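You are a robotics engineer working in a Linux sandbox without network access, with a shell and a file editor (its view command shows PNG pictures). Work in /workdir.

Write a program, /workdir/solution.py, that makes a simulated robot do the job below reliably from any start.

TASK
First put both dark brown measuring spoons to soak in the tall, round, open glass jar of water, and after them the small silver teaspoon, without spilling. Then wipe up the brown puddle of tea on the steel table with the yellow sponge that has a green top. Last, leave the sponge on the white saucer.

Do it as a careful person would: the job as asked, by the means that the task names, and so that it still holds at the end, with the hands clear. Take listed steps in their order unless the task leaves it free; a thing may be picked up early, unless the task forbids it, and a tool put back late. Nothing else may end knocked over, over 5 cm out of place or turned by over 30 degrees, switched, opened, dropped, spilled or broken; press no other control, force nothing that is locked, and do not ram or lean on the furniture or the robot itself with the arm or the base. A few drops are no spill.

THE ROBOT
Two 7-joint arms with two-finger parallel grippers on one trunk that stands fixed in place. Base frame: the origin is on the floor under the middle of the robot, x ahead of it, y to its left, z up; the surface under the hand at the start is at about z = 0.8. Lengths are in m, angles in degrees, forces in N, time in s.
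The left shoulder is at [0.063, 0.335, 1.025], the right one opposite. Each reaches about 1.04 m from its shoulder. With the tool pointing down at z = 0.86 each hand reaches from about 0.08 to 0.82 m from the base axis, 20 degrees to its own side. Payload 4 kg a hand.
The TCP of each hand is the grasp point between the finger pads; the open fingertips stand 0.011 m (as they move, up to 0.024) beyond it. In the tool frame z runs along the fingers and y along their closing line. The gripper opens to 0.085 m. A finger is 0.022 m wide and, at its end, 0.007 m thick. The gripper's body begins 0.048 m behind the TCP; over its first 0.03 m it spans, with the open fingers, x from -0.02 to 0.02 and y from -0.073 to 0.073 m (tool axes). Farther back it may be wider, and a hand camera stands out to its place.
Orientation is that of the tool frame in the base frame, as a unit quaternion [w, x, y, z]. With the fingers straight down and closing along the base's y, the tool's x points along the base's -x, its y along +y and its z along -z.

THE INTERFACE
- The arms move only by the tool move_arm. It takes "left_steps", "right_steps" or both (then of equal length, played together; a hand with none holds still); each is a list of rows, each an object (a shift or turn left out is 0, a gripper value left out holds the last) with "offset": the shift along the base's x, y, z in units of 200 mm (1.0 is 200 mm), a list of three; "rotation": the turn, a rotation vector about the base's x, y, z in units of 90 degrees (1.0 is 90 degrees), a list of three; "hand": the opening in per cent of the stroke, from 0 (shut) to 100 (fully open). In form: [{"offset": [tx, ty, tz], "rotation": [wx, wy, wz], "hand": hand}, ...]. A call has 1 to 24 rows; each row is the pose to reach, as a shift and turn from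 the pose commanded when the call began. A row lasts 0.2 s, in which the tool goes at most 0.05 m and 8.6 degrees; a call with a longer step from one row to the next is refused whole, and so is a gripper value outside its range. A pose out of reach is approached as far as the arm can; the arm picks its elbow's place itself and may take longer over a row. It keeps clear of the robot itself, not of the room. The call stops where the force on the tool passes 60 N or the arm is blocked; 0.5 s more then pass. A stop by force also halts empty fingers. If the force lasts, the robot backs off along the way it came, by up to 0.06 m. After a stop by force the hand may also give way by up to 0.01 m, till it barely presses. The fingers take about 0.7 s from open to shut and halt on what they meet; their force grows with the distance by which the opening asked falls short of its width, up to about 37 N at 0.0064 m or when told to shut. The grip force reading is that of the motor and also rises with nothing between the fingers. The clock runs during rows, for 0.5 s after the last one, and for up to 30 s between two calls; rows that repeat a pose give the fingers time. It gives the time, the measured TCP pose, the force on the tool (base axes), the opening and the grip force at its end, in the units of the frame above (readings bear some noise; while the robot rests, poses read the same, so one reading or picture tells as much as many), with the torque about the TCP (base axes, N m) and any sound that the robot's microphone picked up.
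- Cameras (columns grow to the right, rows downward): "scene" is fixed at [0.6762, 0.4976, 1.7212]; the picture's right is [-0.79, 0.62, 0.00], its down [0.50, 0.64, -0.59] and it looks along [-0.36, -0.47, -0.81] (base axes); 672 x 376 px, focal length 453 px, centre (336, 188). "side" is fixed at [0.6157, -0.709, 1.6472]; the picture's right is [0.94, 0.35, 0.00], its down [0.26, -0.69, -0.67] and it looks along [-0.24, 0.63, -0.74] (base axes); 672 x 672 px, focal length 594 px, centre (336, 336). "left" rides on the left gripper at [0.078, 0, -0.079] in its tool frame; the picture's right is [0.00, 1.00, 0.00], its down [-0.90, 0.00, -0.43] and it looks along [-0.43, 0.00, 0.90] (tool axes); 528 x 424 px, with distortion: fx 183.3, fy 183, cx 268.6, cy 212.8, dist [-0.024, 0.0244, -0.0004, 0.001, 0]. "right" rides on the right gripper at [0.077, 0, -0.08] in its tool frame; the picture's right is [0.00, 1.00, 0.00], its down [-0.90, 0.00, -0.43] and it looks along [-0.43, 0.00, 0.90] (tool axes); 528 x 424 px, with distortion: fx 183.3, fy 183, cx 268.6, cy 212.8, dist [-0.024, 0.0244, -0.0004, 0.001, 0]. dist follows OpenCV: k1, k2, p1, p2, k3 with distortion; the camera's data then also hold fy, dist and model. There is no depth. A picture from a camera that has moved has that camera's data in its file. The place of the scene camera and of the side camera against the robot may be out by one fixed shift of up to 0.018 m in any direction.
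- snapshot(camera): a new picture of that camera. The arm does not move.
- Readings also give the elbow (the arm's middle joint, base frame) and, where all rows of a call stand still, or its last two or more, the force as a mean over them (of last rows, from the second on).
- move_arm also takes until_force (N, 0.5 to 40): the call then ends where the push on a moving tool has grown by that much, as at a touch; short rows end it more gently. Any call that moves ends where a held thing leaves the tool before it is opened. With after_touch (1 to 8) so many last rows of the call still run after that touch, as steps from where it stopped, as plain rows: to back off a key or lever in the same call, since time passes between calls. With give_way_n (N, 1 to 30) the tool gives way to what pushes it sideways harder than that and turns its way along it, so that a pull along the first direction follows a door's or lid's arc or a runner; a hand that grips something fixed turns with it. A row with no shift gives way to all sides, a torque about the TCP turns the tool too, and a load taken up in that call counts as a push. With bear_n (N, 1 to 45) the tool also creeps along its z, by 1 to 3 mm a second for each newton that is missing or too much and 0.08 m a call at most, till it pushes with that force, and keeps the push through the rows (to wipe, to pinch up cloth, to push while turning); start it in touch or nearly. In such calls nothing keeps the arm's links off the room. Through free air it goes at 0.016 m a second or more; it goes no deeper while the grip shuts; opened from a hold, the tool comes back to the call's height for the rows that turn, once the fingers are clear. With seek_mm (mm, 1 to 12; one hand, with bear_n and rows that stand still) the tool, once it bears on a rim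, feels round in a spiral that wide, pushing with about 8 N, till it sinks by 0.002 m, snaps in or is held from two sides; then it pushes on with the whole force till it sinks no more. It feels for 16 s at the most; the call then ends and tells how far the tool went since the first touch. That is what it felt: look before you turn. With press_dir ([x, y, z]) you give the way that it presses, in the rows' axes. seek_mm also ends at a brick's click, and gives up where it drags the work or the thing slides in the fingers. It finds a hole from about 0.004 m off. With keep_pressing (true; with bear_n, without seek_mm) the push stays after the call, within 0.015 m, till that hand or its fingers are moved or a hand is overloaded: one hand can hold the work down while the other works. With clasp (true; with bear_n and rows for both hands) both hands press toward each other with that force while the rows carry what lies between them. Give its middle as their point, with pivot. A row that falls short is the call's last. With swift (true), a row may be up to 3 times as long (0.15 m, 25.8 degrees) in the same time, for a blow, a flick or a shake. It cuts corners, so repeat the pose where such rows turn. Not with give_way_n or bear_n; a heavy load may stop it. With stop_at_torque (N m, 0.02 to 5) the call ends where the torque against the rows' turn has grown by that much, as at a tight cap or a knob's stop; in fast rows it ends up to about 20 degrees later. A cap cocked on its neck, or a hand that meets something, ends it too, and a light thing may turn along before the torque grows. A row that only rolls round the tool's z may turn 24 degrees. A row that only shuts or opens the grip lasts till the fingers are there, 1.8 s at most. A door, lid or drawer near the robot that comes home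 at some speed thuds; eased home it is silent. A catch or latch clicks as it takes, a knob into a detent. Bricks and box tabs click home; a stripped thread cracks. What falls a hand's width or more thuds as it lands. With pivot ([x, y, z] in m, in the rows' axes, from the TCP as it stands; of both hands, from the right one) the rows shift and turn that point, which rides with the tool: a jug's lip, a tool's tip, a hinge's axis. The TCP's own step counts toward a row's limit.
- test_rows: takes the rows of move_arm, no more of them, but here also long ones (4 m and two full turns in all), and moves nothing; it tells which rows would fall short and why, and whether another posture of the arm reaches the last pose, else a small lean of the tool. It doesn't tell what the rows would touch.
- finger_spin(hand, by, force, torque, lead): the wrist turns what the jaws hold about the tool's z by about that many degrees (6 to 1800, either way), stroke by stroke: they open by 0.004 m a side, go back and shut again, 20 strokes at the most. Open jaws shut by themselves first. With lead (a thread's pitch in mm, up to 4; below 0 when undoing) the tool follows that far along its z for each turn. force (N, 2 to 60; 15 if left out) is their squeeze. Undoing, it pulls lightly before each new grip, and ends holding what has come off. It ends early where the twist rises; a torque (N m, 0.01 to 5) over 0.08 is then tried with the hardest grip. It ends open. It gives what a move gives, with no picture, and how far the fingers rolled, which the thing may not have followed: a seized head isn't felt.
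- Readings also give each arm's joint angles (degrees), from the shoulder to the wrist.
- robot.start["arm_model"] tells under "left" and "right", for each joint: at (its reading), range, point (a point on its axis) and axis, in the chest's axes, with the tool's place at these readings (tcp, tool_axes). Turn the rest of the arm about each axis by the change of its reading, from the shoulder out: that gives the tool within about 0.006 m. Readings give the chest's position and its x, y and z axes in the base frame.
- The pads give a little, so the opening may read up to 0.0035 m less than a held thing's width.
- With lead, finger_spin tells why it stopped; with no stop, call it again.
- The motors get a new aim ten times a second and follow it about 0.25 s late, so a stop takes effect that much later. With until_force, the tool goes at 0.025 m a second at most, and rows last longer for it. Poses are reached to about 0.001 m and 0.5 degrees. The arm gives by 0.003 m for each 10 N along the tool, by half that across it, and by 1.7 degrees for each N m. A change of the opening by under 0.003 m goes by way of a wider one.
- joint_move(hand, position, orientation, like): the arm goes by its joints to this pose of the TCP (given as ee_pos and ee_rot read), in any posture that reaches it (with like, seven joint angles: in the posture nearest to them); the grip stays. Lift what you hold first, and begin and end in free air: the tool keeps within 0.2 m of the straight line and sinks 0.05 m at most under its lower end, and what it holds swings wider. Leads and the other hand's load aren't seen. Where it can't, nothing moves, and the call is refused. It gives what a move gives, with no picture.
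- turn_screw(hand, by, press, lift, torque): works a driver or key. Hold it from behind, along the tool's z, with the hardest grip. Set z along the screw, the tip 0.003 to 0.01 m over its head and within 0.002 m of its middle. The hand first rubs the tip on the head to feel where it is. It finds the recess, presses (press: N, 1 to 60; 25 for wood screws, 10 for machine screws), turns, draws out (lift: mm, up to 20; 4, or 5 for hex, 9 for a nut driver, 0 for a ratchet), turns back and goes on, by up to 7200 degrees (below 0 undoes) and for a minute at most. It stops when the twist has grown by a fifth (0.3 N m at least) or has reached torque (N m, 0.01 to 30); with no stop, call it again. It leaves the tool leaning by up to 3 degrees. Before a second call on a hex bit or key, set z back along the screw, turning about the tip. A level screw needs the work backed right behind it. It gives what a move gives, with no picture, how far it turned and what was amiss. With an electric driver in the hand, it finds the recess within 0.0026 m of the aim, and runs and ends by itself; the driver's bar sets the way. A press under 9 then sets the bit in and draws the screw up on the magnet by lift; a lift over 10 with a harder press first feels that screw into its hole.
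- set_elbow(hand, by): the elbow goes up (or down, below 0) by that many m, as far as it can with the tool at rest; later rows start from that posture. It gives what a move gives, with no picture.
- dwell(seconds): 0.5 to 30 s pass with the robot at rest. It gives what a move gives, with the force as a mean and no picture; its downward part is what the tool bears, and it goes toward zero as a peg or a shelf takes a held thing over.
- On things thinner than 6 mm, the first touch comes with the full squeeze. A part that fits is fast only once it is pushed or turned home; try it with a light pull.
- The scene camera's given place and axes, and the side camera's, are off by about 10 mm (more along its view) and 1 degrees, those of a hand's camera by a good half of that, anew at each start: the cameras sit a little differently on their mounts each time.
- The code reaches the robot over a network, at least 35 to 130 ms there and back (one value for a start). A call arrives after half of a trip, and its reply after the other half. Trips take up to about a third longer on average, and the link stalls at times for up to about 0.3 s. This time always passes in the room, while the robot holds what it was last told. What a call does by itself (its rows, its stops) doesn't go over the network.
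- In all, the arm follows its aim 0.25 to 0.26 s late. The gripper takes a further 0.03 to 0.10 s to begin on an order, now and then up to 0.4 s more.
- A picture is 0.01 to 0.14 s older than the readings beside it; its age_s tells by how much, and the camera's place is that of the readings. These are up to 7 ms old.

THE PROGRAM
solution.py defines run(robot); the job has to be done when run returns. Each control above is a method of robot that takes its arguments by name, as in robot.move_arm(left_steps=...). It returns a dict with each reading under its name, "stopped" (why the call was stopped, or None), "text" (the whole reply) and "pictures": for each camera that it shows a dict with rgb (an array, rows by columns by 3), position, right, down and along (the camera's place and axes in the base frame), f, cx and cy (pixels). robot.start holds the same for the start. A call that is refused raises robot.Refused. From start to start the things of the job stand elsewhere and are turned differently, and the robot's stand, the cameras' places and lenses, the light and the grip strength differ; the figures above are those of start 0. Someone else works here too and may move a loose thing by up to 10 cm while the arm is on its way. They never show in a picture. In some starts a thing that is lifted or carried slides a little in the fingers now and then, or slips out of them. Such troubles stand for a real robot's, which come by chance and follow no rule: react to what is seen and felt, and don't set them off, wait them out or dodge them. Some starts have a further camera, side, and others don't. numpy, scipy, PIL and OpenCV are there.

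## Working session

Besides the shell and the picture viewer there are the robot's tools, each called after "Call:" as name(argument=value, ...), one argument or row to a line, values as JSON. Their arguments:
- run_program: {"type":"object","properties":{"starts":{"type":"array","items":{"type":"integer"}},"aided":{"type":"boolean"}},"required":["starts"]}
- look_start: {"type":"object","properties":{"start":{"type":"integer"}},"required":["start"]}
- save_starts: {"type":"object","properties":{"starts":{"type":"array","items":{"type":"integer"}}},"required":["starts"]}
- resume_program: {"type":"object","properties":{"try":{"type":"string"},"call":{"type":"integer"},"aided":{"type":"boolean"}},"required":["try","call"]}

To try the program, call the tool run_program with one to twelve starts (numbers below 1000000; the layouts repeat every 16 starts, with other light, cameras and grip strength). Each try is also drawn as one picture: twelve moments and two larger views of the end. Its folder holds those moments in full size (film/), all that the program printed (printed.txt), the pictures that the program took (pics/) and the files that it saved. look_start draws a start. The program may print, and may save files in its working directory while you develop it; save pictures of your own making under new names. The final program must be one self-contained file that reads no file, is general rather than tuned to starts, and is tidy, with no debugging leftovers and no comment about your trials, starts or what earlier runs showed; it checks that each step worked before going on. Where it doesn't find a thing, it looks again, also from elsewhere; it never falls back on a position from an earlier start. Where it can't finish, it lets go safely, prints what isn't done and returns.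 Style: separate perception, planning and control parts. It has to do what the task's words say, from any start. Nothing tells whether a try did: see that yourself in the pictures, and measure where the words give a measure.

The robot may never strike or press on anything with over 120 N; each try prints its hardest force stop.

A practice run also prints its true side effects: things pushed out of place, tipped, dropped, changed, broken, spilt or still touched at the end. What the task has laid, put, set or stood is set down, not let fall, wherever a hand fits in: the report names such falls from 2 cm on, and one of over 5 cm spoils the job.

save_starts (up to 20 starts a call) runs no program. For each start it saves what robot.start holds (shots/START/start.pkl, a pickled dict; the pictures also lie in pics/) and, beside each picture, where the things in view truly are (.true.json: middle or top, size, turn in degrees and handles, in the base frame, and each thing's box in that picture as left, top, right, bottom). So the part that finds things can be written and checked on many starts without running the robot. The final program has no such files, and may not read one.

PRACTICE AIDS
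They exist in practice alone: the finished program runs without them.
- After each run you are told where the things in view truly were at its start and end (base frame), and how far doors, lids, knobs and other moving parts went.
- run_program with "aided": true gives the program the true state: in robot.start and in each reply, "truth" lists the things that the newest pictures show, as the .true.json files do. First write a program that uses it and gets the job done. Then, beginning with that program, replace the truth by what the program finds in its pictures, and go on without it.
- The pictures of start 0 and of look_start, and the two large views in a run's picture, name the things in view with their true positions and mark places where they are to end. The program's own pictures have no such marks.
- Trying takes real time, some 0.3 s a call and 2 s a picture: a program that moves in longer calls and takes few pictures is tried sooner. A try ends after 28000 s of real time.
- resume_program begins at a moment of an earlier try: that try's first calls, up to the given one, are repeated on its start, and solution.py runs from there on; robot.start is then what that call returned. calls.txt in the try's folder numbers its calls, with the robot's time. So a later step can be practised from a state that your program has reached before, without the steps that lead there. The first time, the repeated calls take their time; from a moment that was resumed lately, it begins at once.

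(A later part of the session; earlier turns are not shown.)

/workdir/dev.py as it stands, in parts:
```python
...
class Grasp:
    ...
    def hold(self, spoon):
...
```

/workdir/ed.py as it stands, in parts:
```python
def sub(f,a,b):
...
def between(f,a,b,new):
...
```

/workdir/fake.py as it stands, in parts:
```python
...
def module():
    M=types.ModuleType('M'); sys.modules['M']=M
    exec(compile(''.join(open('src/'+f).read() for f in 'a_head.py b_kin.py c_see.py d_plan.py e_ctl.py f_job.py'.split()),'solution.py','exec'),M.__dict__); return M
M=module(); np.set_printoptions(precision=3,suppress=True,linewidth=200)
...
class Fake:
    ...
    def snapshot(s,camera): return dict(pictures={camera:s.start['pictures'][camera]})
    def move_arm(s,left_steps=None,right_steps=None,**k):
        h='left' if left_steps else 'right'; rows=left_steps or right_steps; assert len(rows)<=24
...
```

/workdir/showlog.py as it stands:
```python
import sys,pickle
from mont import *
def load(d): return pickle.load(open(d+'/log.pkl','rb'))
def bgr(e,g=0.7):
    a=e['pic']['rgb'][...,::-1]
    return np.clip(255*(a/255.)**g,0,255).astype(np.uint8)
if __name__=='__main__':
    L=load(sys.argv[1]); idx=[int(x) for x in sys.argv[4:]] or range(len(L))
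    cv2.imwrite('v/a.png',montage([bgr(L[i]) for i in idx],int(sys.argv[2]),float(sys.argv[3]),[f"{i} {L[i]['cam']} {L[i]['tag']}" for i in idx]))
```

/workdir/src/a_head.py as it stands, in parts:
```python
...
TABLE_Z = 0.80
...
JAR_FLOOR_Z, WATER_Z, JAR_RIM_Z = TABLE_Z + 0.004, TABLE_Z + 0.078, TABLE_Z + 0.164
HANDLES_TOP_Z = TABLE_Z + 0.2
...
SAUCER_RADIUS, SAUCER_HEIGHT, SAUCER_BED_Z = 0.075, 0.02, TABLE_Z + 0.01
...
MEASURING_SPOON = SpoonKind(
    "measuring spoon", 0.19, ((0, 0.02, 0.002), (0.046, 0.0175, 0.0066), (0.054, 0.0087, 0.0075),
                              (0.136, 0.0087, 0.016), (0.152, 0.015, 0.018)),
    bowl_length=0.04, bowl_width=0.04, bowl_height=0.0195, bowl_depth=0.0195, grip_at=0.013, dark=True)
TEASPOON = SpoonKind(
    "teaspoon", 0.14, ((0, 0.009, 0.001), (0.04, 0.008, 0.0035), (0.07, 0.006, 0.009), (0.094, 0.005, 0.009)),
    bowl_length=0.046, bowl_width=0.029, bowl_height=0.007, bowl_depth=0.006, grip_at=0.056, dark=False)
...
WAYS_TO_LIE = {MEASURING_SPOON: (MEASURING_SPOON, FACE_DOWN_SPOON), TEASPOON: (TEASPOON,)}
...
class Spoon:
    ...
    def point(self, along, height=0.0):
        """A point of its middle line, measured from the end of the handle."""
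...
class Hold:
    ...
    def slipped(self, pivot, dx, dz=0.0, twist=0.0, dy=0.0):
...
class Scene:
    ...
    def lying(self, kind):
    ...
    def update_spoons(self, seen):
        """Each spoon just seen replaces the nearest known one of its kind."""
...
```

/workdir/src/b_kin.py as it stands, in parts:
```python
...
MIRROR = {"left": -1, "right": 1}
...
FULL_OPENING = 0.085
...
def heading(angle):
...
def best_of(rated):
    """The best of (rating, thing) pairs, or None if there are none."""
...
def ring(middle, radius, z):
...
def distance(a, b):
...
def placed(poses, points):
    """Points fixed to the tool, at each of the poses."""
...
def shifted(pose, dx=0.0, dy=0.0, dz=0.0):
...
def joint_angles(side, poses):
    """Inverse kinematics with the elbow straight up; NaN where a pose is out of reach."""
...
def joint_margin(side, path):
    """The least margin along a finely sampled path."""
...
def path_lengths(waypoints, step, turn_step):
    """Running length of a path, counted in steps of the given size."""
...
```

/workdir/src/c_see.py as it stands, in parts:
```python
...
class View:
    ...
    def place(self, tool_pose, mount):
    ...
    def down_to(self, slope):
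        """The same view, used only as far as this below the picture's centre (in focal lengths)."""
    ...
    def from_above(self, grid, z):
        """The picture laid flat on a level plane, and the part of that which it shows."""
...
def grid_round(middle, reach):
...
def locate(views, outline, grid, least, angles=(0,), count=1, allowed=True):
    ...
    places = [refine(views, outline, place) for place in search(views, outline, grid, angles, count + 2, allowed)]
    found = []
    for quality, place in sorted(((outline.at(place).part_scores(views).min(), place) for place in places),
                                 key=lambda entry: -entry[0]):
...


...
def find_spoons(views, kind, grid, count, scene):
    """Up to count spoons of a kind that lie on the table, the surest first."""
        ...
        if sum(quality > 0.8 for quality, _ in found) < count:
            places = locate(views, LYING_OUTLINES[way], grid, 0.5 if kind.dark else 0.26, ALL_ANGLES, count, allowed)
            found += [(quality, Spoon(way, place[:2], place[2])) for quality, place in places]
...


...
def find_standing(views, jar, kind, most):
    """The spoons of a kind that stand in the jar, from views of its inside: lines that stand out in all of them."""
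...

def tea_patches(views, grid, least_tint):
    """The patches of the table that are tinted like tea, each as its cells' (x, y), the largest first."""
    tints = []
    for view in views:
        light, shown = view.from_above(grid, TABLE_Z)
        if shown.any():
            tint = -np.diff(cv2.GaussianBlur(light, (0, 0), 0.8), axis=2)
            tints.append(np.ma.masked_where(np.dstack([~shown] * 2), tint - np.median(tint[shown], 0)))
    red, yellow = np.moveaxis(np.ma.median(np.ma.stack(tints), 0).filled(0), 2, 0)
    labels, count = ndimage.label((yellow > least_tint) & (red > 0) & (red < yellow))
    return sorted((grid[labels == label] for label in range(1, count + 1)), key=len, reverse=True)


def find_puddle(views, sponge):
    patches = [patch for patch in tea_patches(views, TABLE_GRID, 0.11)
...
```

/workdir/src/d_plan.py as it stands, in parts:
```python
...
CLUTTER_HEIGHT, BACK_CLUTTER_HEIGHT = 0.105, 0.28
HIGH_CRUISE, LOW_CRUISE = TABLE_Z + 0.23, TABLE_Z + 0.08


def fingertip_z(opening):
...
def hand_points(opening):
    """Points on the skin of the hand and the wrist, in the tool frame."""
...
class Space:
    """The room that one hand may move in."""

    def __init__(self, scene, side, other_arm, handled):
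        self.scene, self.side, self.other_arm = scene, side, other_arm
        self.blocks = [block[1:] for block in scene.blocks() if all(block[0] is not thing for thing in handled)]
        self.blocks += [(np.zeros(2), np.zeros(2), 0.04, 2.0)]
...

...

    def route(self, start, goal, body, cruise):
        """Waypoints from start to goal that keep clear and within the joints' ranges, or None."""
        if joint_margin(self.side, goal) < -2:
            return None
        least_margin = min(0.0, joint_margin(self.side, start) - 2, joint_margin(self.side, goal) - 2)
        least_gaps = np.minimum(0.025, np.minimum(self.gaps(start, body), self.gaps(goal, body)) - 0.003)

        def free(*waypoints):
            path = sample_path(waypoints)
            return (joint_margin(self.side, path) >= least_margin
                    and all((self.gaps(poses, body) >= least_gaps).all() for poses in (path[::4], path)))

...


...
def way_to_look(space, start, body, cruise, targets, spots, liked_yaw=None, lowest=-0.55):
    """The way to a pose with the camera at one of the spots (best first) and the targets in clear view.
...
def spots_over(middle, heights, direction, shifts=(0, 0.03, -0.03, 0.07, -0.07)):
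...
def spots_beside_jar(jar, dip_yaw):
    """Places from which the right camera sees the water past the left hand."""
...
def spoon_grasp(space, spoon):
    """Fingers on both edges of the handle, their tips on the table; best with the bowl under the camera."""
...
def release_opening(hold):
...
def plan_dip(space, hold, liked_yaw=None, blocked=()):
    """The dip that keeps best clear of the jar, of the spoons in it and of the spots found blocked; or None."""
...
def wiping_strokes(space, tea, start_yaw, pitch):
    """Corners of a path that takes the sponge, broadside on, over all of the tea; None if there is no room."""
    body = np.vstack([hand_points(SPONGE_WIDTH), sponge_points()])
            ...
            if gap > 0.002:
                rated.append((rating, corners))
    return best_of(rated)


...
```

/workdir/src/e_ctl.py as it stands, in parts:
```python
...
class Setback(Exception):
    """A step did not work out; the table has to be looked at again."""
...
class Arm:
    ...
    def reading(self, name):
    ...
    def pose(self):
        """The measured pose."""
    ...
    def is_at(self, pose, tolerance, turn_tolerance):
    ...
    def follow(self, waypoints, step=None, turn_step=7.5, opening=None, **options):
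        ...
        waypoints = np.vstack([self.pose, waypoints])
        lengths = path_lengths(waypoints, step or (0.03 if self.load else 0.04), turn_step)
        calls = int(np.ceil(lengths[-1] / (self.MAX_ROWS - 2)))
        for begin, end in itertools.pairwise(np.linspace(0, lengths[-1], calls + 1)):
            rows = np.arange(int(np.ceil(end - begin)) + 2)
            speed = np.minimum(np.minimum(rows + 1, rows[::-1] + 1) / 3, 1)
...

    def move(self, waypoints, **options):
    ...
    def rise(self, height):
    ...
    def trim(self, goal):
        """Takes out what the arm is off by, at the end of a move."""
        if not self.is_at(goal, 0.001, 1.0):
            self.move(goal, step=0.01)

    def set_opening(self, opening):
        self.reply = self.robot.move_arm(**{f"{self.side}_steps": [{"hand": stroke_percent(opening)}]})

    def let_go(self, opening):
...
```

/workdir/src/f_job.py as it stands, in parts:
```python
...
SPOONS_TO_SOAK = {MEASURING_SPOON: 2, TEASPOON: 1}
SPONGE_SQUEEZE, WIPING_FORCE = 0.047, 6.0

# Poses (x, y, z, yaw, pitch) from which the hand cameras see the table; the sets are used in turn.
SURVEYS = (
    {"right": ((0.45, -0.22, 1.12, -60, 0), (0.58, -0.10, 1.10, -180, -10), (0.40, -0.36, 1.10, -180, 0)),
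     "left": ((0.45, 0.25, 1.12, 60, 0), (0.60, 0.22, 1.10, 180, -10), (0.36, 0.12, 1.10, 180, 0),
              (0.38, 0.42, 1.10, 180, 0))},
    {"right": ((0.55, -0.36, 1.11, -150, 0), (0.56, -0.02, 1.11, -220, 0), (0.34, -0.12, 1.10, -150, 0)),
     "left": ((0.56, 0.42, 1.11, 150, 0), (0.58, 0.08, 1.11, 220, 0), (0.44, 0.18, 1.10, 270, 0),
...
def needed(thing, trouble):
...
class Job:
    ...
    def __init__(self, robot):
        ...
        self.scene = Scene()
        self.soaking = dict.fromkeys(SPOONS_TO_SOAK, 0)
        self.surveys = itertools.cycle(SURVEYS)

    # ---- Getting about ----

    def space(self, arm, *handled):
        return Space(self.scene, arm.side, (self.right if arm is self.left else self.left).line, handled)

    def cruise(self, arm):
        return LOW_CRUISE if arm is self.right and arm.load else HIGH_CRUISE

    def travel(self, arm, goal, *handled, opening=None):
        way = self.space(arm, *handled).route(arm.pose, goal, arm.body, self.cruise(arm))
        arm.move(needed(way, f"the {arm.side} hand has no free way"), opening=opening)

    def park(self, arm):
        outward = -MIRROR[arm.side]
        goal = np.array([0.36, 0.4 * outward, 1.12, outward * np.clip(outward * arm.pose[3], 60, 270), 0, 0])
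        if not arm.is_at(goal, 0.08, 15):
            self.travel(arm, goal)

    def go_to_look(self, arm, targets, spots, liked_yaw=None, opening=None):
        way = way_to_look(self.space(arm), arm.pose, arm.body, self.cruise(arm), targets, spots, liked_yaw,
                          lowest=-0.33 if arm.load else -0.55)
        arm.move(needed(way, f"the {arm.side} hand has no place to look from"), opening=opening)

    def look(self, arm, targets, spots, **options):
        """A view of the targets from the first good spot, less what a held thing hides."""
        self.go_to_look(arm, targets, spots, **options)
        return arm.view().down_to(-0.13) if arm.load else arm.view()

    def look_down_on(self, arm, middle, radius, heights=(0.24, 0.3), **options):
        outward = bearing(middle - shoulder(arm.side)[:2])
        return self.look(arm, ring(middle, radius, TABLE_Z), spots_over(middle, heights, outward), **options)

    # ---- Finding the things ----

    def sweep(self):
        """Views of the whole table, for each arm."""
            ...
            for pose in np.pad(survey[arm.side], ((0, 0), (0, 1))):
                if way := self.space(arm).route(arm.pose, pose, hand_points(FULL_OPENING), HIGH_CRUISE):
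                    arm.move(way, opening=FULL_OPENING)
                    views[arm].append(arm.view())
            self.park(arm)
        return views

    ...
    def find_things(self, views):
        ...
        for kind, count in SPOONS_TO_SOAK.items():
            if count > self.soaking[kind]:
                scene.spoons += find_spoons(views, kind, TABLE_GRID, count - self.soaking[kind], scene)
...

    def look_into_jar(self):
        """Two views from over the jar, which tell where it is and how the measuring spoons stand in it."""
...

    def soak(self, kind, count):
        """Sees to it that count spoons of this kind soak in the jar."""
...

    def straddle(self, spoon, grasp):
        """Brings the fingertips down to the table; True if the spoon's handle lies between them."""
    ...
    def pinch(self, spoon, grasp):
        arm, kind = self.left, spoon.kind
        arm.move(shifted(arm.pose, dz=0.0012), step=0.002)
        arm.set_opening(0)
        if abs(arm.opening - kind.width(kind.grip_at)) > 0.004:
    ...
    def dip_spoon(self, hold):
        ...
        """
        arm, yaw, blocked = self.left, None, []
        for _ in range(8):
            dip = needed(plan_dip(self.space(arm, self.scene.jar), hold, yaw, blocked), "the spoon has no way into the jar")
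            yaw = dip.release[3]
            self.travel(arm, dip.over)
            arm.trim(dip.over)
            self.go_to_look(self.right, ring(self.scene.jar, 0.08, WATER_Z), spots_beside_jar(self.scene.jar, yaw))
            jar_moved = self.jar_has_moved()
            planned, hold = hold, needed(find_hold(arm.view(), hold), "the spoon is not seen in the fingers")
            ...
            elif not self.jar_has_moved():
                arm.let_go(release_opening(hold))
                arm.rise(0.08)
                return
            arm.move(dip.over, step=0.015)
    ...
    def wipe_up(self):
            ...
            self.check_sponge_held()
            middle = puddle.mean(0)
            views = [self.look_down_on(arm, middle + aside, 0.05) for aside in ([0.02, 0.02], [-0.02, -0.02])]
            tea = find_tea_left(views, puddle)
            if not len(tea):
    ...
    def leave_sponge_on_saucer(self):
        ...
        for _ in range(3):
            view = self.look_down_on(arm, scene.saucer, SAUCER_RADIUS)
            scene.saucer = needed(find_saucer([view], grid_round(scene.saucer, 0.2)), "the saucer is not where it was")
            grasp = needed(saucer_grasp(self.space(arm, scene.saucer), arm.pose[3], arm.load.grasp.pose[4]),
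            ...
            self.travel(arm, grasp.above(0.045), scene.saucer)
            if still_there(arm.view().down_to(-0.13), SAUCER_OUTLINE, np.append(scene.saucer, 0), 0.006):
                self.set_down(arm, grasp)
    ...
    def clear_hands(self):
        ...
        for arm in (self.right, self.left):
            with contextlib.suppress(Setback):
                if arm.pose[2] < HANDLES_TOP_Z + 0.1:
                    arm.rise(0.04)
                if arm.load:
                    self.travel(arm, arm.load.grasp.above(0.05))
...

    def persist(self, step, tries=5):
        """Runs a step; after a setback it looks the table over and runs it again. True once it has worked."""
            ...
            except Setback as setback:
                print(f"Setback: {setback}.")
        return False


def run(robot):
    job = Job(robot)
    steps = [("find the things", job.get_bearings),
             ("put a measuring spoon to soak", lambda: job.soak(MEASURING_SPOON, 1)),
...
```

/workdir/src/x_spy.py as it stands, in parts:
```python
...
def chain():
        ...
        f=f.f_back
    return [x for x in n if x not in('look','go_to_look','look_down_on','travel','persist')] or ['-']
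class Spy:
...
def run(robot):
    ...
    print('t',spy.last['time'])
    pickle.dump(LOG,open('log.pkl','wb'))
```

```bash
cd /workdir && cut -c1-175 runs/011_start3/dbg.txt | sed 's/  */ /g'
```

```text
 5.8 move q[ 9 12 -3 80 1 89 108] ik[ 12 12 0 80 0 89 108] el[0.1464, 0.3221, 1.4364] err[ 0.3 0.1 -0.6 0. 0. 0.3] 
 10.1 move q[24 26 20 64 -8 81 -6] ik[ 13 26 0 63 3 81 -13] el[0.2383, 0.2546, 1.4014] err[ 0.3 0.5 0.5 -0.1 0.1 -0.4] 
 11.0 elbow q[24 26 20 64 -8 81 -6] ik[ 13 26 0 63 2 81 -13] el[0.2358, 0.2585, 1.4038] err[ 0.1 0.6 0.5 -0.1 0.1 -0.2] 
 time: 11.0|left_ee_pos: [0.6001, 0.2206, 1.1005]|left_ee_rot: [-0.002, 0.996, -0.001, 0.086]|left_force: [0.4, -0.1, 0.4]|left_wrist_torque: [-0.03, 0.02, -0.01
 13.4 move q[ 45 7 12 89 -1 84 -34] ik[ 36 7 0 89 0 84 -36] el[0.0976, 0.2978, 1.4415] err[-0.9 -0.8 1. 0.3 -0.3 -0.2] 
 15.9 move q[16 3 34 94 -2 84 18] ik[-16 3 0 94 0 84 16] el[0.0855, 0.3313, 1.446] err[ 0.7 0.4 -0.9 -0.3 0.3 0.1] 
 16.8 elbow q[16 2 34 95 -1 84 18] ik[-16 3 0 94 0 84 16] el[0.0855, 0.3313, 1.446] err[ 0.6 -0.1 -0.9 -0.3 0.2 0. ] 
 time: 16.8|left_ee_pos: [0.3806, 0.4199, 1.0991]|left_ee_rot: [0.0, 1.0, -0.003, -0.002]|left_force: [-0.4, -1.0, 0.4]|left_wrist_torque: [0.01, 0.01, 0.02]|lef
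 19.7 move q[ 43 20 19 113 -8 48 -20] ik[ 29 20 0 112 0 48 -29] el[0.1716, 0.2315, 1.4179] err[ 0.4 0.2 0.4 0.3 -0. -0.1] 
 20.6 elbow q[ 43 20 19 113 -8 48 -20] ik[ 28 20 0 112 0 48 -29] el[0.1706, 0.2349, 1.418] err[ 0.5 0.6 0.6 0.3 -0. 0. ] 
 time: 20.6|left_ee_pos: [0.3905, 0.1506, 0.9006]|left_ee_rot: [0.0, 1.0, 0.003, 0.0]|left_force: [-0.7, -0.1, -0.3]|left_wrist_torque: [-0.02, 0.0, 0.03]|left_o
 23.3 move q[21 -2 34 95 1 87 12] ik[-13 -1 0 94 0 87 13] el[0.052, 0.3428, 1.4468] err[-0.9 -0.8 -0.3 -0.2 -0. 0.2] 
 24.2 elbow q[21 -2 34 95 1 87 12] ik[-13 -1 0 94 0 87 14] el[0.052, 0.3428, 1.4468] err[-0.9 -0.7 -0.3 -0.2 -0. 0.2] 
 time: 24.2|left_ee_pos: [0.3591, 0.3993, 1.1197]|left_ee_rot: [0.002, 1.0, -0.002, 0.0]|left_force: [0.0, 0.3, 0.5]|left_wrist_torque: [0.01, 0.02, 0.02]|left_o
 26.4 move q[ 7 29 34 60 -16 96 52] ik[-11 28 0 58 0 94 40] el[0.2651, 0.3119, 1.3917] err[ 0.2 1.6 -1.1 0.2 -0.1 0.2] 
 27.7 elbow q[ 0 28 20 59 -10 94 47] ik[-10 27 0 59 0 94 40] el[0.2593, 0.334, 1.396] err[ 0.4 1.2 -0.8 0.3 -0.3 0.1] 
 time: 27.7|left_ee_pos: [0.5604, 0.4212, 1.1092]|left_ee_rot: [0.001, 0.967, -0.256, 0.002]|left_force: [1.0, 0.1, 0.7]|left_wrist_torque: [-0.01, 0.02, 0.01]|l
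 30.7 move q[ 34 41 28 37 -19 105 -58] ik[ 26 40 0 36 0 104 -66] el[0.2933, 0.1782, 1.3418] err[-0.6 -1.4 0.7 -0.2 0.3 -0.1] 
 32.2 elbow q[ 29 40 10 36 -7 104 -62] ik[ 26 40 0 36 0 104 -65] el[0.3041, 0.2032, 1.3464] err[-0.4 -1.2 0.8 -0.3 0.4 0.1] 
 time: 32.2|left_ee_pos: [0.5796, 0.0788, 1.1108]|left_ee_rot: [0.002, 0.941, 0.34, -0.003]|left_force: [0.0, 0.0, -0.6]|left_wrist_torque: [-0.03, 0.01, 0.03]|l
 34.6 move q[ 36 13 20 82 -5 86 -107] ik[ 21 13 0 81 0 86 -111] el[0.1423, 0.2768, 1.4368] err[-0.1 0.2 -0.4 0. -0. -0.3] 
 35.4 elbow q[ 36 13 20 82 -5 86 -106] ik[ 21 13 0 81 0 86 -111] el[0.1469, 0.2744, 1.434] err[ 0. 0.1 -0.4 0. -0.1 -0.4] 
 time: 35.4|left_ee_pos: [0.44, 0.1801, 1.0996]|left_ee_rot: [-0.003, 0.707, 0.707, -0.002]|left_force: [1.1, 0.1, -0.6]|left_wrist_torque: [-0.01, -0.03, -0.02]
 39.8 move q[ 29 -7 16 103 2 84 17] ik[ 11 -7 0 103 0 84 19] el[0.0191, 0.3595, 1.4414] err[ 0.1 -0.6 0.1 -0.3 -0.1 0.1] 
 40.6 elbow q[ 29 -7 16 103 2 84 17] ik[ 11 -7 0 102 0 84 19] el[0.0158, 0.3603, 1.4428] err[ 0.1 -0.1 0.9 -0.1 -0.1 0.1] 
 time: 40.6|left_ee_pos: [0.3201, 0.2799, 1.1009]|left_ee_rot: [0.001, 0.966, -0.26, 0.001]|left_force: [0.7, -0.1, 1.0]|left_wrist_torque: [0.01, 0.01, -0.01]|l
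 43.0 move q[ 38 20 13 113 -6 48 -22] ik[ 28 20 0 112 0 48 -28] el[0.18, 0.2444, 1.4204] err[ 0.1 1.1 -1.1 0.1 0.1 -0. ] 
 45.6 move q[ 18 28 23 68 -26 99 -48] ik[ 5 28 0 67 -17 96 -55] el[0.2543, 0.2726, 1.3938] err[-0.6 0.3 0.6 -0.2 -0.1 0.4] 
 46.4 elbow q[ 18 28 23 68 -26 99 -48] ik[ 5 28 0 67 -17 96 -55] el[0.2543, 0.2726, 1.3938] err[-0.6 0.2 0.3 -0.2 -0. 0.4] 
 time: 46.4|left_ee_pos: [0.4994, 0.2002, 1.0803]|left_ee_rot: [0.076, 0.894, 0.414, -0.156]|left_force: [0.0, -0.3, -0.4]|left_wrist_torque: [0.0, 0.01, -0.03]|
 49.8 move q[ 13 22 22 90 -85 67 -76] ik[ -3 21 0 89 -78 59 -78] el[0.2156, 0.2998, 1.4112] err[ 1.7 -1.1 -0.3 -0.2 -0.2 -0.3] 
 50.6 elbow q[ 13 22 22 90 -85 67 -76] ik[ -3 21 0 89 -78 59 -78] el[0.2156, 0.2998, 1.4112] err[ 1.4 -0.7 0.1 -0.2 -0. -0.2] 
 time: 50.6|left_ee_pos: [0.6514, 0.0993, 1.2001]|left_ee_rot: [0.495, 0.41, 0.709, -0.289]|left_force: [-0.6, -0.3, 0.2]|left_wrist_torque: [-0.02, 0.01, 0.01]|
 52.3 move q[ 10 28 19 101 -94 65 -58] ik[ -3 28 0 100 -89 57 -58] el[0.2599, 0.2986, 1.3952] err[-0.4 0. -1. 0.2 -0.1 -0.2] 
 53.1 elbow q[ 10 28 19 100 -94 65 -58] ik[ -3 28 0 100 -89 56 -58] el[0.2599, 0.2986, 1.3952] err[-0.5 -0.3 -0.4 0.2 -0.1 -0.1] 
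 time: 53.1|left_ee_pos: [0.6495, 0.0997, 1.0996]|left_ee_rot: [0.496, 0.408, 0.711, -0.286]|left_force: [-0.5, -0.1, 0.0]|left_wrist_torque: [0.05, 0.02, -0.03]
 63.4 move q[ 6 12 -7 80 1 88 107] ik[ 12 11 0 80 0 88 108] el[0.1454, 0.3271, 1.4366] err[-0.4 -0.4 -0.3 0.1 -0.1 -0.1] 
 67.7 move q[22 26 16 64 -6 81 -7] ik[ 13 26 0 63 2 81 -13] el[0.2395, 0.2674, 1.402] err[ 0.3 1.3 -0.3 -0.1 0.2 -0. ] 
 70.3 move q[ 42 7 8 89 -1 84 -34] ik[ 35 7 0 89 0 84 -36] el[0.1038, 0.2982, 1.4433] err[-0.3 -1.5 0.6 0.2 -0.3 -0.1] 
 72.8 move q[12 2 30 94 -2 84 18] ik[-16 3 0 93 0 84 16] el[0.0803, 0.3303, 1.4443] err[0.2 1.3 0. 0.1 0.2 0.2] 
 74.0 move q[15 -2 28 94 1 87 13] ik[-13 -1 0 94 0 87 13] el[0.0497, 0.3375, 1.4452] err[-0.2 -1.2 0.1 -0.5 0.1 0.1] 
 76.2 move q[ 5 29 30 59 -14 95 50] ik[-10 28 0 58 0 94 40] el[0.2632, 0.3186, 1.3879] err[-0.2 0.5 -0.7 0.3 0.1 0.1] 
 79.1 move q[ 38 42 40 37 -27 107 -54] ik[ 26 41 0 36 0 104 -66] el[0.2901, 0.1624, 1.333] err[ 0.2 -0.2 0.1 -0. 0.1 -0.3] 
 81.5 move q[ 64 18 59 83 -15 88 -95] ik[ 22 13 0 82 0 86 -112] el[0.1277, 0.2149, 1.4209] err[-1.3 -0.7 0.3 0. -0.2 0. ] 
 85.8 move q[ 69 -12 47 104 9 85 7] ik[ 11 -6 0 102 0 84 20] el[0.0381, 0.4098, 1.4351] err[ 2. 0.1 0. -0.4 -0.1 -0. ] 
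 87.8 move q[59 -6 67 95 5 88 7] ik[-13 -1 0 93 0 87 13] el[0.0484, 0.3669, 1.4469] err[-0.4 0.7 0.5 0.5 0.2 0.1] 
 88.7 elbow q[59 -6 66 95 6 88 7] ik[-13 -1 0 94 0 87 13] el[0.0494, 0.3702, 1.4438] err[-0.3 0.5 0.4 0.3 0.1 -0. ] 
 92.7 joint q[12 -2 24 94 1 87 13] ik[-13 -1 0 94 0 87 13] el[0.0541, 0.3408, 1.4422] err[ 0.4 -0.4 0.6 -0.2 0. -0.1] 
time: 92.7
left_ee_pos: [0.3604, 0.3996, 1.1206]
left_ee_rot: [-0.001, 1.0, -0.002, 0.0]
left_force: [-0.2, -0.3, 0.1]
left_wrist_torque: [0.02, -0.02, -0.01]
left_opening: 0.0853
left_grasp_force: 0.1
left_joint angles: [11.5, -1.6, 24.1, 94.3, 0.7, 87.1, 12.7]
left_elbow: [0.0541, 0.3408, 1.4422]

 98.2 joint q[ 12 12 1 80 0 89 109] ik[ 12 12 0 80 0 89 108] el[0.1461, 0.317, 1.4391] err[ 0.2 -0.2 0.1 0.1 0.1 0.1] 
 105.0 joint q[ 14 26 2 64 1 81 -12] ik[ 13 26 0 64 2 81 -13] el[0.2389, 0.2938, 1.4032] err[ 0.2 0. 0.4 -0.2 0. -0.1] 
 106.9 joint q[ 31 7 -5 89 1 84 -36] ik[ 35 7 0 89 0 84 -35] el[0.1068, 0.3064, 1.4431] err[-1.3 -0.3 0.5 0.1 -0.2 0.1] 
 110.2 joint q[-10 3 6 94 0 84 16] ik[-16 3 0 94 0 84 16] el[0.0776, 0.3359, 1.4481] err[-0.6 -0.1 0.4 0.2 0. 0.2] 
```

```bash
cd /workdir && python - <<'E'
from ed import *
sub('a_head.py','grip_at=0.013','grip_at=0.024')
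# --- perception
sub('c_see.py','''    found = []
    for way in WAYS_TO_LIE[kind]:''','''    found, least = [], 0.5 if kind.dark else 0.25 if len(views) < 3 else 0.16
    for way in WAYS_TO_LIE[kind]:''')
sub('c_see.py','grid, 0.5 if kind.dark else 0.26, ALL','grid, least, ALL')
between('c_see.py','def tea_patches(','    labels, count =','''def tea_patches(views, grid, least_tint):
    """The patches of the table that are tinted like tea, each as its cells' (x, y), the largest first.

    A tint has to show in most of the views that cover it, which leaves out what the steel mirrors.
    """
    tints = []
    for view in views:
        light, shown = view.from_above(grid, TABLE_Z)
        tint = -np.diff(cv2.GaussianBlur(light, (0, 0), 0.8), axis=2)
        tints.append(np.where(shown[..., None], tint - (np.median(tint[shown], 0) if shown.any() else 0), np.inf))
    covering = np.isfinite(tints).sum(0)
    middle = np.take_along_axis(np.sort(tints, 0), np.maximum(covering - 1, 0)[None] // 2, 0)[0]
    red, yellow = np.moveaxis(np.where(covering > 1, middle, 0), 2, 0)
''')
# --- planning
sub('d_plan.py','''    def route(self, start, goal, body, cruise):
        """Waypoints from start to goal that keep clear and within the joints' ranges, or None."""
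        if joint_margin(self.side, goal) < -2:
            return None
''','''    def overhang(self, poses):
        """How far a held thing gets toward the table's front edge, where it would be lost if it slipped."""
        return 0 if self.load is None else max(SAFELY_OVER_TABLE_X - placed(poses, self.load.mean(0)[None])[..., 0].min(), 0)

    def route(self, start, goal, body, cruise):
        """Waypoints from start to goal that keep clear and within the joints' ranges, or None."""
        if joint_margin(self.side, goal) < -2:
            return None
        most_overhang = self.overhang([start, goal]) + 0.02
''')
sub('d_plan.py','''            return (joint_margin(self.side, path) >= least_margin
''','''            return (joint_margin(self.side, path) >= least_margin and self.overhang(path) <= most_overhang
''')
sub('d_plan.py','''    """The room that one hand may move in."""

    def __init__(self, scene, side, other_arm, handled):
        self.scene, self.side, self.other_arm = scene, side, other_arm
''','''    """The room that one hand may move in. load has points on what it holds; handled things are no obstacles."""

    def __init__(self, scene, side, other_arm, load, handled):
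        self.scene, self.side, self.other_arm, self.load = scene, side, other_arm, load
''')
sub('d_plan.py','HIGH_CRUISE, LOW_CRUISE = TABLE_Z + 0.23, TABLE_Z + 0.08\n','HIGH_CRUISE, LOW_CRUISE = TABLE_Z + 0.23, TABLE_Z + 0.08\nSAFELY_OVER_TABLE_X = 0.44\n')
sub('d_plan.py','''"""Corners of a path that takes the sponge, broadside on, over all of the tea; None if there is no room."""''','''"""Corners of a path that takes the sponge, broadside on, over all of the tea and back; None if there is no room."""''')
sub('d_plan.py','rated.append((rating, corners))','rated.append((rating, np.vstack([corners, corners[-2::-1]])))')
# --- control
sub('e_ctl.py','''    def set_opening(self''','''    def straighten(self):
        """The elbow creeps round from move to move, but the plans count on it being up. Needs free air."""
        if abs(self.reading("joint angles")[2]) > 30:
            with contextlib.suppress(self.robot.Refused):
                self.reply = self.robot.joint_move(
                    hand=self.side, position=list(self.reading("ee_pos")), orientation=list(self.reading("ee_rot")),
                    like=np.nan_to_num(joint_angles(self.side, self.pose)[0]).tolist())

    def set_opening(self''')
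# --- job
between('f_job.py','''        self.soaking = dict''','''    def look_down_on''','''        self.soaking = dict.fromkeys(SPOONS_TO_SOAK, 0)
        self.lifted = set()
        self.surveys = itertools.cycle(SURVEYS)
        self.sidesteps = (0.012 * np.append(heading(angle), 0) for angle in itertools.count(0, 137))

    # ---- Getting about ----

    def space(self, arm, *handled):
        other = self.right if arm is self.left else self.left
        return Space(self.scene, arm.side, other.line, arm.load and arm.load.points, handled)

    def cruise(self, arm):
        return LOW_CRUISE if arm is self.right and arm.load else HIGH_CRUISE

    def go(self, arm, way, opening=None):
        arm.move(needed(way, f"the {arm.side} hand has no free way"), opening=opening)
        if not arm.load and arm.pose[2] > HANDLES_TOP_Z + 0.07:
            arm.straighten()

    def travel(self, arm, goal, *handled, opening=None):
        self.go(arm, self.space(arm, *handled).route(arm.pose, goal, arm.body, self.cruise(arm)), opening)

    def park(self, arm):
        outward = -MIRROR[arm.side]
        goal = np.array([0.45, 0.42 * outward, 1.13, outward * np.clip(outward * arm.pose[3], 60, 270), 0, 0])
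        if not arm.is_at(goal, 0.06, 15):
            self.travel(arm, goal)

    def go_to_look(self, arm, targets, spots, liked_yaw=None, opening=None):
        self.go(arm, way_to_look(self.space(arm), arm.pose, arm.body, self.cruise(arm), targets, spots, liked_yaw,
                                 lowest=-0.15 if arm.load else -0.55), opening)

    def look(self, arm, targets, spots, **options):
        """A view of the targets from near the first good spot, never twice from the very same place."""
        self.go_to_look(arm, targets, spots + next(self.sidesteps), **options)
        return arm.view().down_to(ABOVE_SPONGE) if arm.load else arm.view()

''')
sub('f_job.py','SPONGE_SQUEEZE, WIPING_FORCE = 0.047, 6.0\n','SPONGE_SQUEEZE, WIPING_FORCE = 0.047, 6.0\nABOVE_SPONGE = -0.28\n')
between('f_job.py','''                if way := self.space(arm).route''','''            self.park(arm)
        return views''','''                with contextlib.suppress(Setback):
                    self.go(arm, self.space(arm).route(arm.pose, pose, hand_points(FULL_OPENING), HIGH_CRUISE), FULL_OPENING)
                    views[arm].append(arm.view())
''')
between('f_job.py','    def soak(self','    def straddle(','''    def soak(self, kind):
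        """Sees to it that all spoons of this kind soak in the jar."""
        needed(self.scene.jar, "the jar is not found")
        while self.soaking[kind] < SPOONS_TO_SOAK[kind]:
            if spoon := self.look_at_spoon(kind):
                self.dip_spoon(self.pick_spoon(spoon))
                self.check_spoon_soaks(kind)
            elif kind in self.lifted and self.count_in_jar(kind, self.look_into_jar()) > self.soaking[kind]:
                self.soaking[kind] += 1
            else:
                raise Setback(f"no {kind.name} is found")

    def count_in_jar(self, kind, views):
        return len(self.scene.standing if kind.dark else find_standing(views, self.scene.jar, kind, 1))

    def check_spoon_soaks(self, kind):
        self.park(self.right)
        views, known = self.look_into_jar(), self.scene.lying(kind)
        if self.count_in_jar(kind, views) < self.soaking[kind]:
            seen = find_spoons(views, kind, grid_round(self.scene.jar, 0.24), len(known) + 1, self.scene)
            if any(all(distance(spoon.middle, other.middle) > 0.02 for other in known) for spoon in seen):
                self.soaking[kind] -= 1
                raise Setback(f"the {kind.name} did not stay in the jar")

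    def look_at_spoon(self, kind):
        """The leftmost spoon of this kind as it lies now, seen from close by; None if there is none."""
        scene = self.scene
        spoon = best_of((spoon.middle[1], spoon) for spoon in scene.lying(kind))
        if spoon is None:
            return None
        view = self.look(self.left, [spoon.point(0), spoon.point(kind.length)],
                         spots_over(spoon.middle, (0.24, 0.3), spoon.angle), liked_yaw=(spoon.angle + 180) % 360)
        seen = find_spoons([view], kind, grid_round(spoon.middle, 0.22), len(scene.lying(kind)), scene)
        scene.update_spoons(seen)
        return best_of((-distance(other.middle, spoon.middle), other) for other in seen)

    def pick_spoon(self, spoon):
        arm, name = self.left, spoon.kind.name
        kind = next(kind for kind in SPOONS_TO_SOAK if kind.name == name)
        for _ in range(3):
            grasp = needed(spoon_grasp(self.space(arm, spoon), spoon), f"the hand can't get at the {name}")
            if self.straddle(spoon, grasp):
                self.lifted.add(kind)
                return self.pinch(spoon, grasp)
            arm.rise(0.05)
            spoon = needed(self.look_at_spoon(kind), f"the {name} is not where it was")
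        raise Setback(f"the fingers don't get round the {name}")

''')
E
python - <<'E'
import sys; sys.path.insert(0,'/workdir')
from ed import *
import re
s=open('/workdir/src/f_job.py').read()
# spoons are counted by name, so that one lying face down is the same spoon
s=s.replace('self.soaking[kind]','self.soaking[kind.name]').replace('dict.fromkeys(SPOONS_TO_SOAK, 0)','{kind.name: 0 for kind in SPOONS_TO_SOAK}')
s=s.replace('kind in self.lifted','kind.name in self.lifted')
open('/workdir/src/f_job.py','w').write(s)
sub('f_job.py','''        arm, name = self.left, spoon.kind.name
        kind = next(kind for kind in SPOONS_TO_SOAK if kind.name == name)
''','''        arm, name = self.left, kind.name
''')
sub('f_job.py','def pick_spoon(self, spoon):','def pick_spoon(self, kind, spoon):')
sub('f_job.py','self.pick_spoon(spoon))','self.pick_spoon(kind, spoon))')
sub('f_job.py','self.lifted.add(kind)','self.lifted.add(name)')
sub('f_job.py','''        arm.move(shifted(arm.pose, dz=0.0012), step=0.002)
        arm.set_opening(0)''','''        arm.move(shifted(arm.pose, dz=0.0008), step=0.002)
        arm.set_opening(0)''')
between('f_job.py','''        arm, yaw, blocked = self.left''','''            jar_moved =''','''        arm, yaw, blocked = self.left, None, []
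        for _ in range(8):
            dip = needed(plan_dip(self.space(arm, self.scene.jar), hold, yaw, blocked), "the spoon has no way into the jar")
            yaw = dip.release[3]
            self.travel(arm, dip.over)
            arm.trim(dip.over)
            self.go_to_look(self.right, ring(self.scene.jar, 0.08, WATER_Z), spots_beside_jar(self.scene.jar, yaw))
''')
sub('f_job.py','''                arm.let_go(release_opening(hold))
''','''                arm.let_go(release_opening(hold))
                self.soaking[hold.kind.name] += 1
''')
between('f_job.py','''            middle = puddle.mean(0)''','''            tea = find_tea_left''','''            middle, yaw = puddle.mean(0), arm.pose[3]
            views = [self.look(arm, ring(middle, 0.055, TABLE_Z), spots_over(middle + aside * heading(yaw + 90), (0.25, 0.3), yaw))
                     for aside in (0.05, -0.05)]
''')
sub('f_job.py','''            view = self.look_down_on(arm, scene.saucer, SAUCER_RADIUS)
''','''            view = self.look_down_on(arm, scene.saucer, 0.06, heights=(0.27, 0.32))
''')
sub('f_job.py','arm.view().down_to(-0.13), SAUCER','arm.view().down_to(ABOVE_SPONGE), SAUCER')
between('f_job.py','''            with contextlib.suppress(Setback):
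                self.park(arm)''','''    def persist''','''            for _ in range(2):
                with contextlib.suppress(Setback):
                    self.park(arm)

''')
sub('f_job.py','tries=5','tries=8')
between('f_job.py','''    steps = [("find''',None,'''    steps = {"find the things": job.get_bearings,
             "put the measuring spoons to soak": lambda: job.soak(MEASURING_SPOON),
             "put the teaspoon to soak": lambda: job.soak(TEASPOON),
             "wipe up the tea": job.wipe_up,
             "leave the sponge on the saucer": job.leave_sponge_on_saucer}
    not_done = [name for name, step in steps.items() if not job.persist(step)]
    job.clear_hands()
    print("Not done: " + "; ".join(not_done) + "." if not_done else "The job is done.")
''')
sub('f_job.py','''                print(f"Setback: {setback}.")
        return False''','''                print(f"Setback: {setback}.")
        self.clear_hands()
        return False''')
sub('e_ctl.py','''        """Takes out what the arm is off by, at the end of a move."""
        if not self.is_at(goal, 0.001, 1.0):''','''        """Takes out what the arm is off by, at the end of a move."""
        if not self.is_at(goal, 0.0015, 1.0):''')
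sub('e_ctl.py','''        lengths = path_lengths(waypoints, step or (0.03 if self.load else 0.04), turn_step)
''','''        lengths = path_lengths(waypoints, step or (0.03 if self.load else 0.04), turn_step)
        if lengths[-1] < 0.07 and opening is None:
            return None
''')
s=open('/workdir/fake.py').read()
s=s.replace("    def move_arm(","    def joint_move(s,**k): return s.s\n    def move_arm(")
open('/workdir/fake.py','w').write(s)
s=open('/workdir/src/x_spy.py').read()
s=s.replace("if x not in('look',","if x not in('go','look',").replace("pickle.dump(LOG,open('log.pkl','wb'))","""for e in LOG: e['pic']={**e['pic'],'rgb':cv2.imencode('.png',e['pic']['rgb'])[1]}
    pickle.dump(LOG,open('log.pkl','wb'))""")
open('/workdir/src/x_spy.py','w').write(s)
s=open('/workdir/showlog.py').read()
s=s.replace("def load(d): return pickle.load(open(d+'/log.pkl','rb'))","""def load(d):
    L=pickle.load(open(d+'/log.pkl','rb'))
    for e in L:
        if e['pic']['rgb'].ndim<3: e['pic']['rgb']=cv2.imdecode(e['pic']['rgb'],1)
    return L""")
open('/workdir/showlog.py','w').write(s)
E
cd /workdir && ./mk.sh x_spy.py && time python fake.py | cut -c1-150 | grep -v "^  dip" | head -70
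```

```text
== 0 t 230 cpu 6
  The job is done.
== 1 t 229 cpu 9
  wind [  0.513   0.152   0.868 -92.545  -0.      0.   ] [[0.48, 0.11, 1.12, -180.06, -9.2, 0.0], [0.44, -0.12, 1.1, -54.12, 14.75, 0.0], [0.53, -0.19
  The job is done.
== 2 t 246 cpu 7
  The job is done.
== 3 t 237 cpu 6
  The job is done.
== 4 t 787 cpu 24
  wind [   0.393    0.058    0.868 -143.13     0.       0.   ] [[0.5, -0.21, 0.89, -195.7, 3.0, 0.0], [0.71, -0.06, 0.86, -225.0, 0.0, 0.0]] 0.3s
  Setback: the right hand has no free way.
  wind [   0.393    0.058    0.868 -143.13    -0.       0.   ] [[0.5, -0.21, 0.89, -195.7, 3.0, 0.0], [0.71, -0.06, 0.86, -225.0, 0.0, 0.0]] 0.3s
  Setback: the right hand has no free way.
  wind [   0.393    0.058    0.868 -143.13    -0.       0.   ] [[0.5, -0.21, 0.89, -195.7, 3.0, 0.0], [0.71, -0.06, 0.86, -225.0, 0.0, 0.0]] 0.3s
  Setback: the right hand has no free way.
  wind [   0.393    0.058    0.868 -143.13    -0.       0.   ] [[0.5, -0.21, 0.89, -195.7, 3.0, 0.0], [0.71, -0.06, 0.86, -225.0, 0.0, 0.0]] 0.3s
  Setback: the right hand has no free way.
  wind [   0.393    0.058    0.868 -143.13    -0.       0.   ] [[0.5, -0.21, 0.89, -195.7, 3.0, 0.0], [0.71, -0.06, 0.86, -225.0, 0.0, 0.0]] 0.3s
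  Setback: the right hand has no free way.
  wind [   0.393    0.058    0.868 -143.13    -0.       0.   ] [[0.5, -0.21, 0.89, -195.7, 3.0, 0.0], [0.71, -0.06, 0.86, -225.0, 0.0, 0.0]] 0.3s
  wind [   0.71    -0.062    0.875 -225.      -0.       0.   ] [[0.6, -0.17, 0.91, -182.69, 0.76, 0.0], [0.57, -0.09, 0.97, -195.0, 0.0, 0.0]] 0.1s
  Setback: the right hand has no free way.
  wind [   0.393    0.058    0.868 -143.13    -0.       0.   ] [[0.5, -0.21, 0.89, -195.7, 3.0, 0.0], [0.71, -0.06, 0.86, -225.0, 0.0, 0.0]] 0.3s
  Setback: the right hand has no free way.
  wind [   0.393    0.058    0.868 -143.13    -0.       0.   ] [[0.5, -0.21, 0.89, -195.7, 3.0, 0.0], [0.71, -0.06, 0.86, -225.0, 0.0, 0.0]] 0.3s
  Setback: the right hand has no free way.
  Setback: the sponge is not found.
  Not done: wipe up the tea.
== 5 t 237 cpu 7
  The job is done.
== 6 t 238 cpu 7
  The job is done.
== 7 t 236 cpu 7
  wind [  0.808   0.191   1.06  320.     75.877  -0.   ] [[0.65, 0.32, 1.06, 265.93, -5.85, -0.0], [0.74, 0.25, 1.08, 180.0, -12.0, 0.0]] 0.1s
  wind [  0.801   0.174   1.068 310.     87.877   0.   ] [[0.65, 0.3, 1.06, 261.45, -1.64, 0.0], [0.74, 0.24, 1.08, 180.0, -12.0, 0.0]] 0.1s
  wind [  0.784   0.174   1.067 290.     72.936   8.   ] [[0.65, 0.28, 1.06, 259.27, 4.72, 7.88], [0.72, 0.23, 1.08, 180.0, -12.0, 0.0]] 0.1s
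  The job is done.
== 8 t 236 cpu 7
  wind [  0.748   0.361   1.06  340.     75.877   0.   ] [[0.64, 0.41, 1.08, 312.97, 21.97, 0.0], [0.67, 0.42, 1.08, 180.0, -12.0, 0.0]] 0.1s
  wind [  0.745   0.349   1.064 330.     81.877   0.   ] [[0.64, 0.39, 1.08, 304.12, 26.15, 0.0], [0.67, 0.41, 1.08, 180.0, -12.0, 0.0]] 0.1s
  wind [  0.721   0.342   1.067 290.     72.936   8.   ] [[0.65, 0.38, 1.08, 287.55, 33.01, 7.79], [0.67, 0.4, 1.08, 180.0, -12.0, 0.0]] 0.1s
  The job is done.
== 9 t 235 cpu 7
  The job is done.
== 10 t 221 cpu 7
  The job is done.
== 11 t 223 cpu 8
  wind [  0.676  -0.047   1.06  300.     75.877  -0.   ] [[0.57, 0.1, 1.07, 304.68, 22.91, -0.0], [0.63, 0.0, 1.08, 180.0, -12.0, 0.0]] 0.1s
  wind [  0.67   -0.057   1.068 280.     87.877   0.   ] [[0.57, 0.09, 1.08, 291.67, 27.7, 0.0], [0.63, -0.01, 1.08, 180.0, -12.0, 0.0]] 0.1s
  wind [  0.657  -0.062   1.067 260.     72.936   0.   ] [[0.55, 0.05, 1.06, 236.29, 1.32, 0.0], [0.63, -0.01, 1.08, 180.0, -12.0, 0.0]] 0.1s
  The job is done.
== 12 t 221 cpu 7
  The job is done.
== 13 t 231 cpu 7
  wind [  0.731   0.243   1.06  300.     75.877   0.   ] [[0.62, 0.29, 1.08, 279.33, 18.68, 0.0], [0.67, 0.3, 1.08, 180.0, -12.0, 0.0]] 0.1s
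  wind [  0.71    0.226   1.067 290.     72.936   8.   ] [[0.6, 0.28, 1.08, 271.42, 15.36, 6.86], [0.67, 0.28, 1.08, 180.0, -12.0, 0.0]] 0.1s
  The job is done.
== 14 t 228 cpu 7
  wind [  0.727   0.071   1.06  290.     75.877   0.   ] [[0.62, 0.22, 1.07, 298.38, 22.7, 0.0], [0.68, 0.13, 1.08, 180.0, -12.0, 0.0]] 0.1s
  wind [  0.714   0.062   1.067 290.     87.877   0.   ] [[0.62, 0.22, 1.07, 300.94, 27.61, 0.0], [0.67, 0.12, 1.08, 180.0, -12.0, 0.0]] 0.1s
  wind [  0.712   0.061   1.065 280.     78.936  -0.   ] [[0.58, 0.2, 1.06, 240.97, -6.72, -0.0], [0.68, 0.11, 1.08, 180.0, -12.0, 0.0]] 0.1s
  The job is done.
== 15 t 235 cpu 7
  wind [  0.725  -0.018   1.06  290.     75.877  -0.   ] [[0.58, 0.12, 1.06, 240.58, -7.24, -0.0], [0.68, 0.05, 1.08, 165.0, -12.0, 0.0]] 0.1s
  wind [  0.72   -0.028   1.068 280.     87.877   0.   ] [[0.6, 0.11, 1.06, 255.06, 10.09, 0.0], [0.68, 0.04, 1.08, 165.0, -12.0, 0.0]] 0.1s
  wind [  0.706  -0.029   1.067 270.     72.907   0.   ] [[0.6, 0.08, 1.06, 240.34, 4.14, 0.0], [0.68, 0.03, 1.08, 165.0, -12.0, 0.0]] 0.1s
  The job is done.
real	1m17.438s
user	2m9.480s
sys	0m2.383s
```

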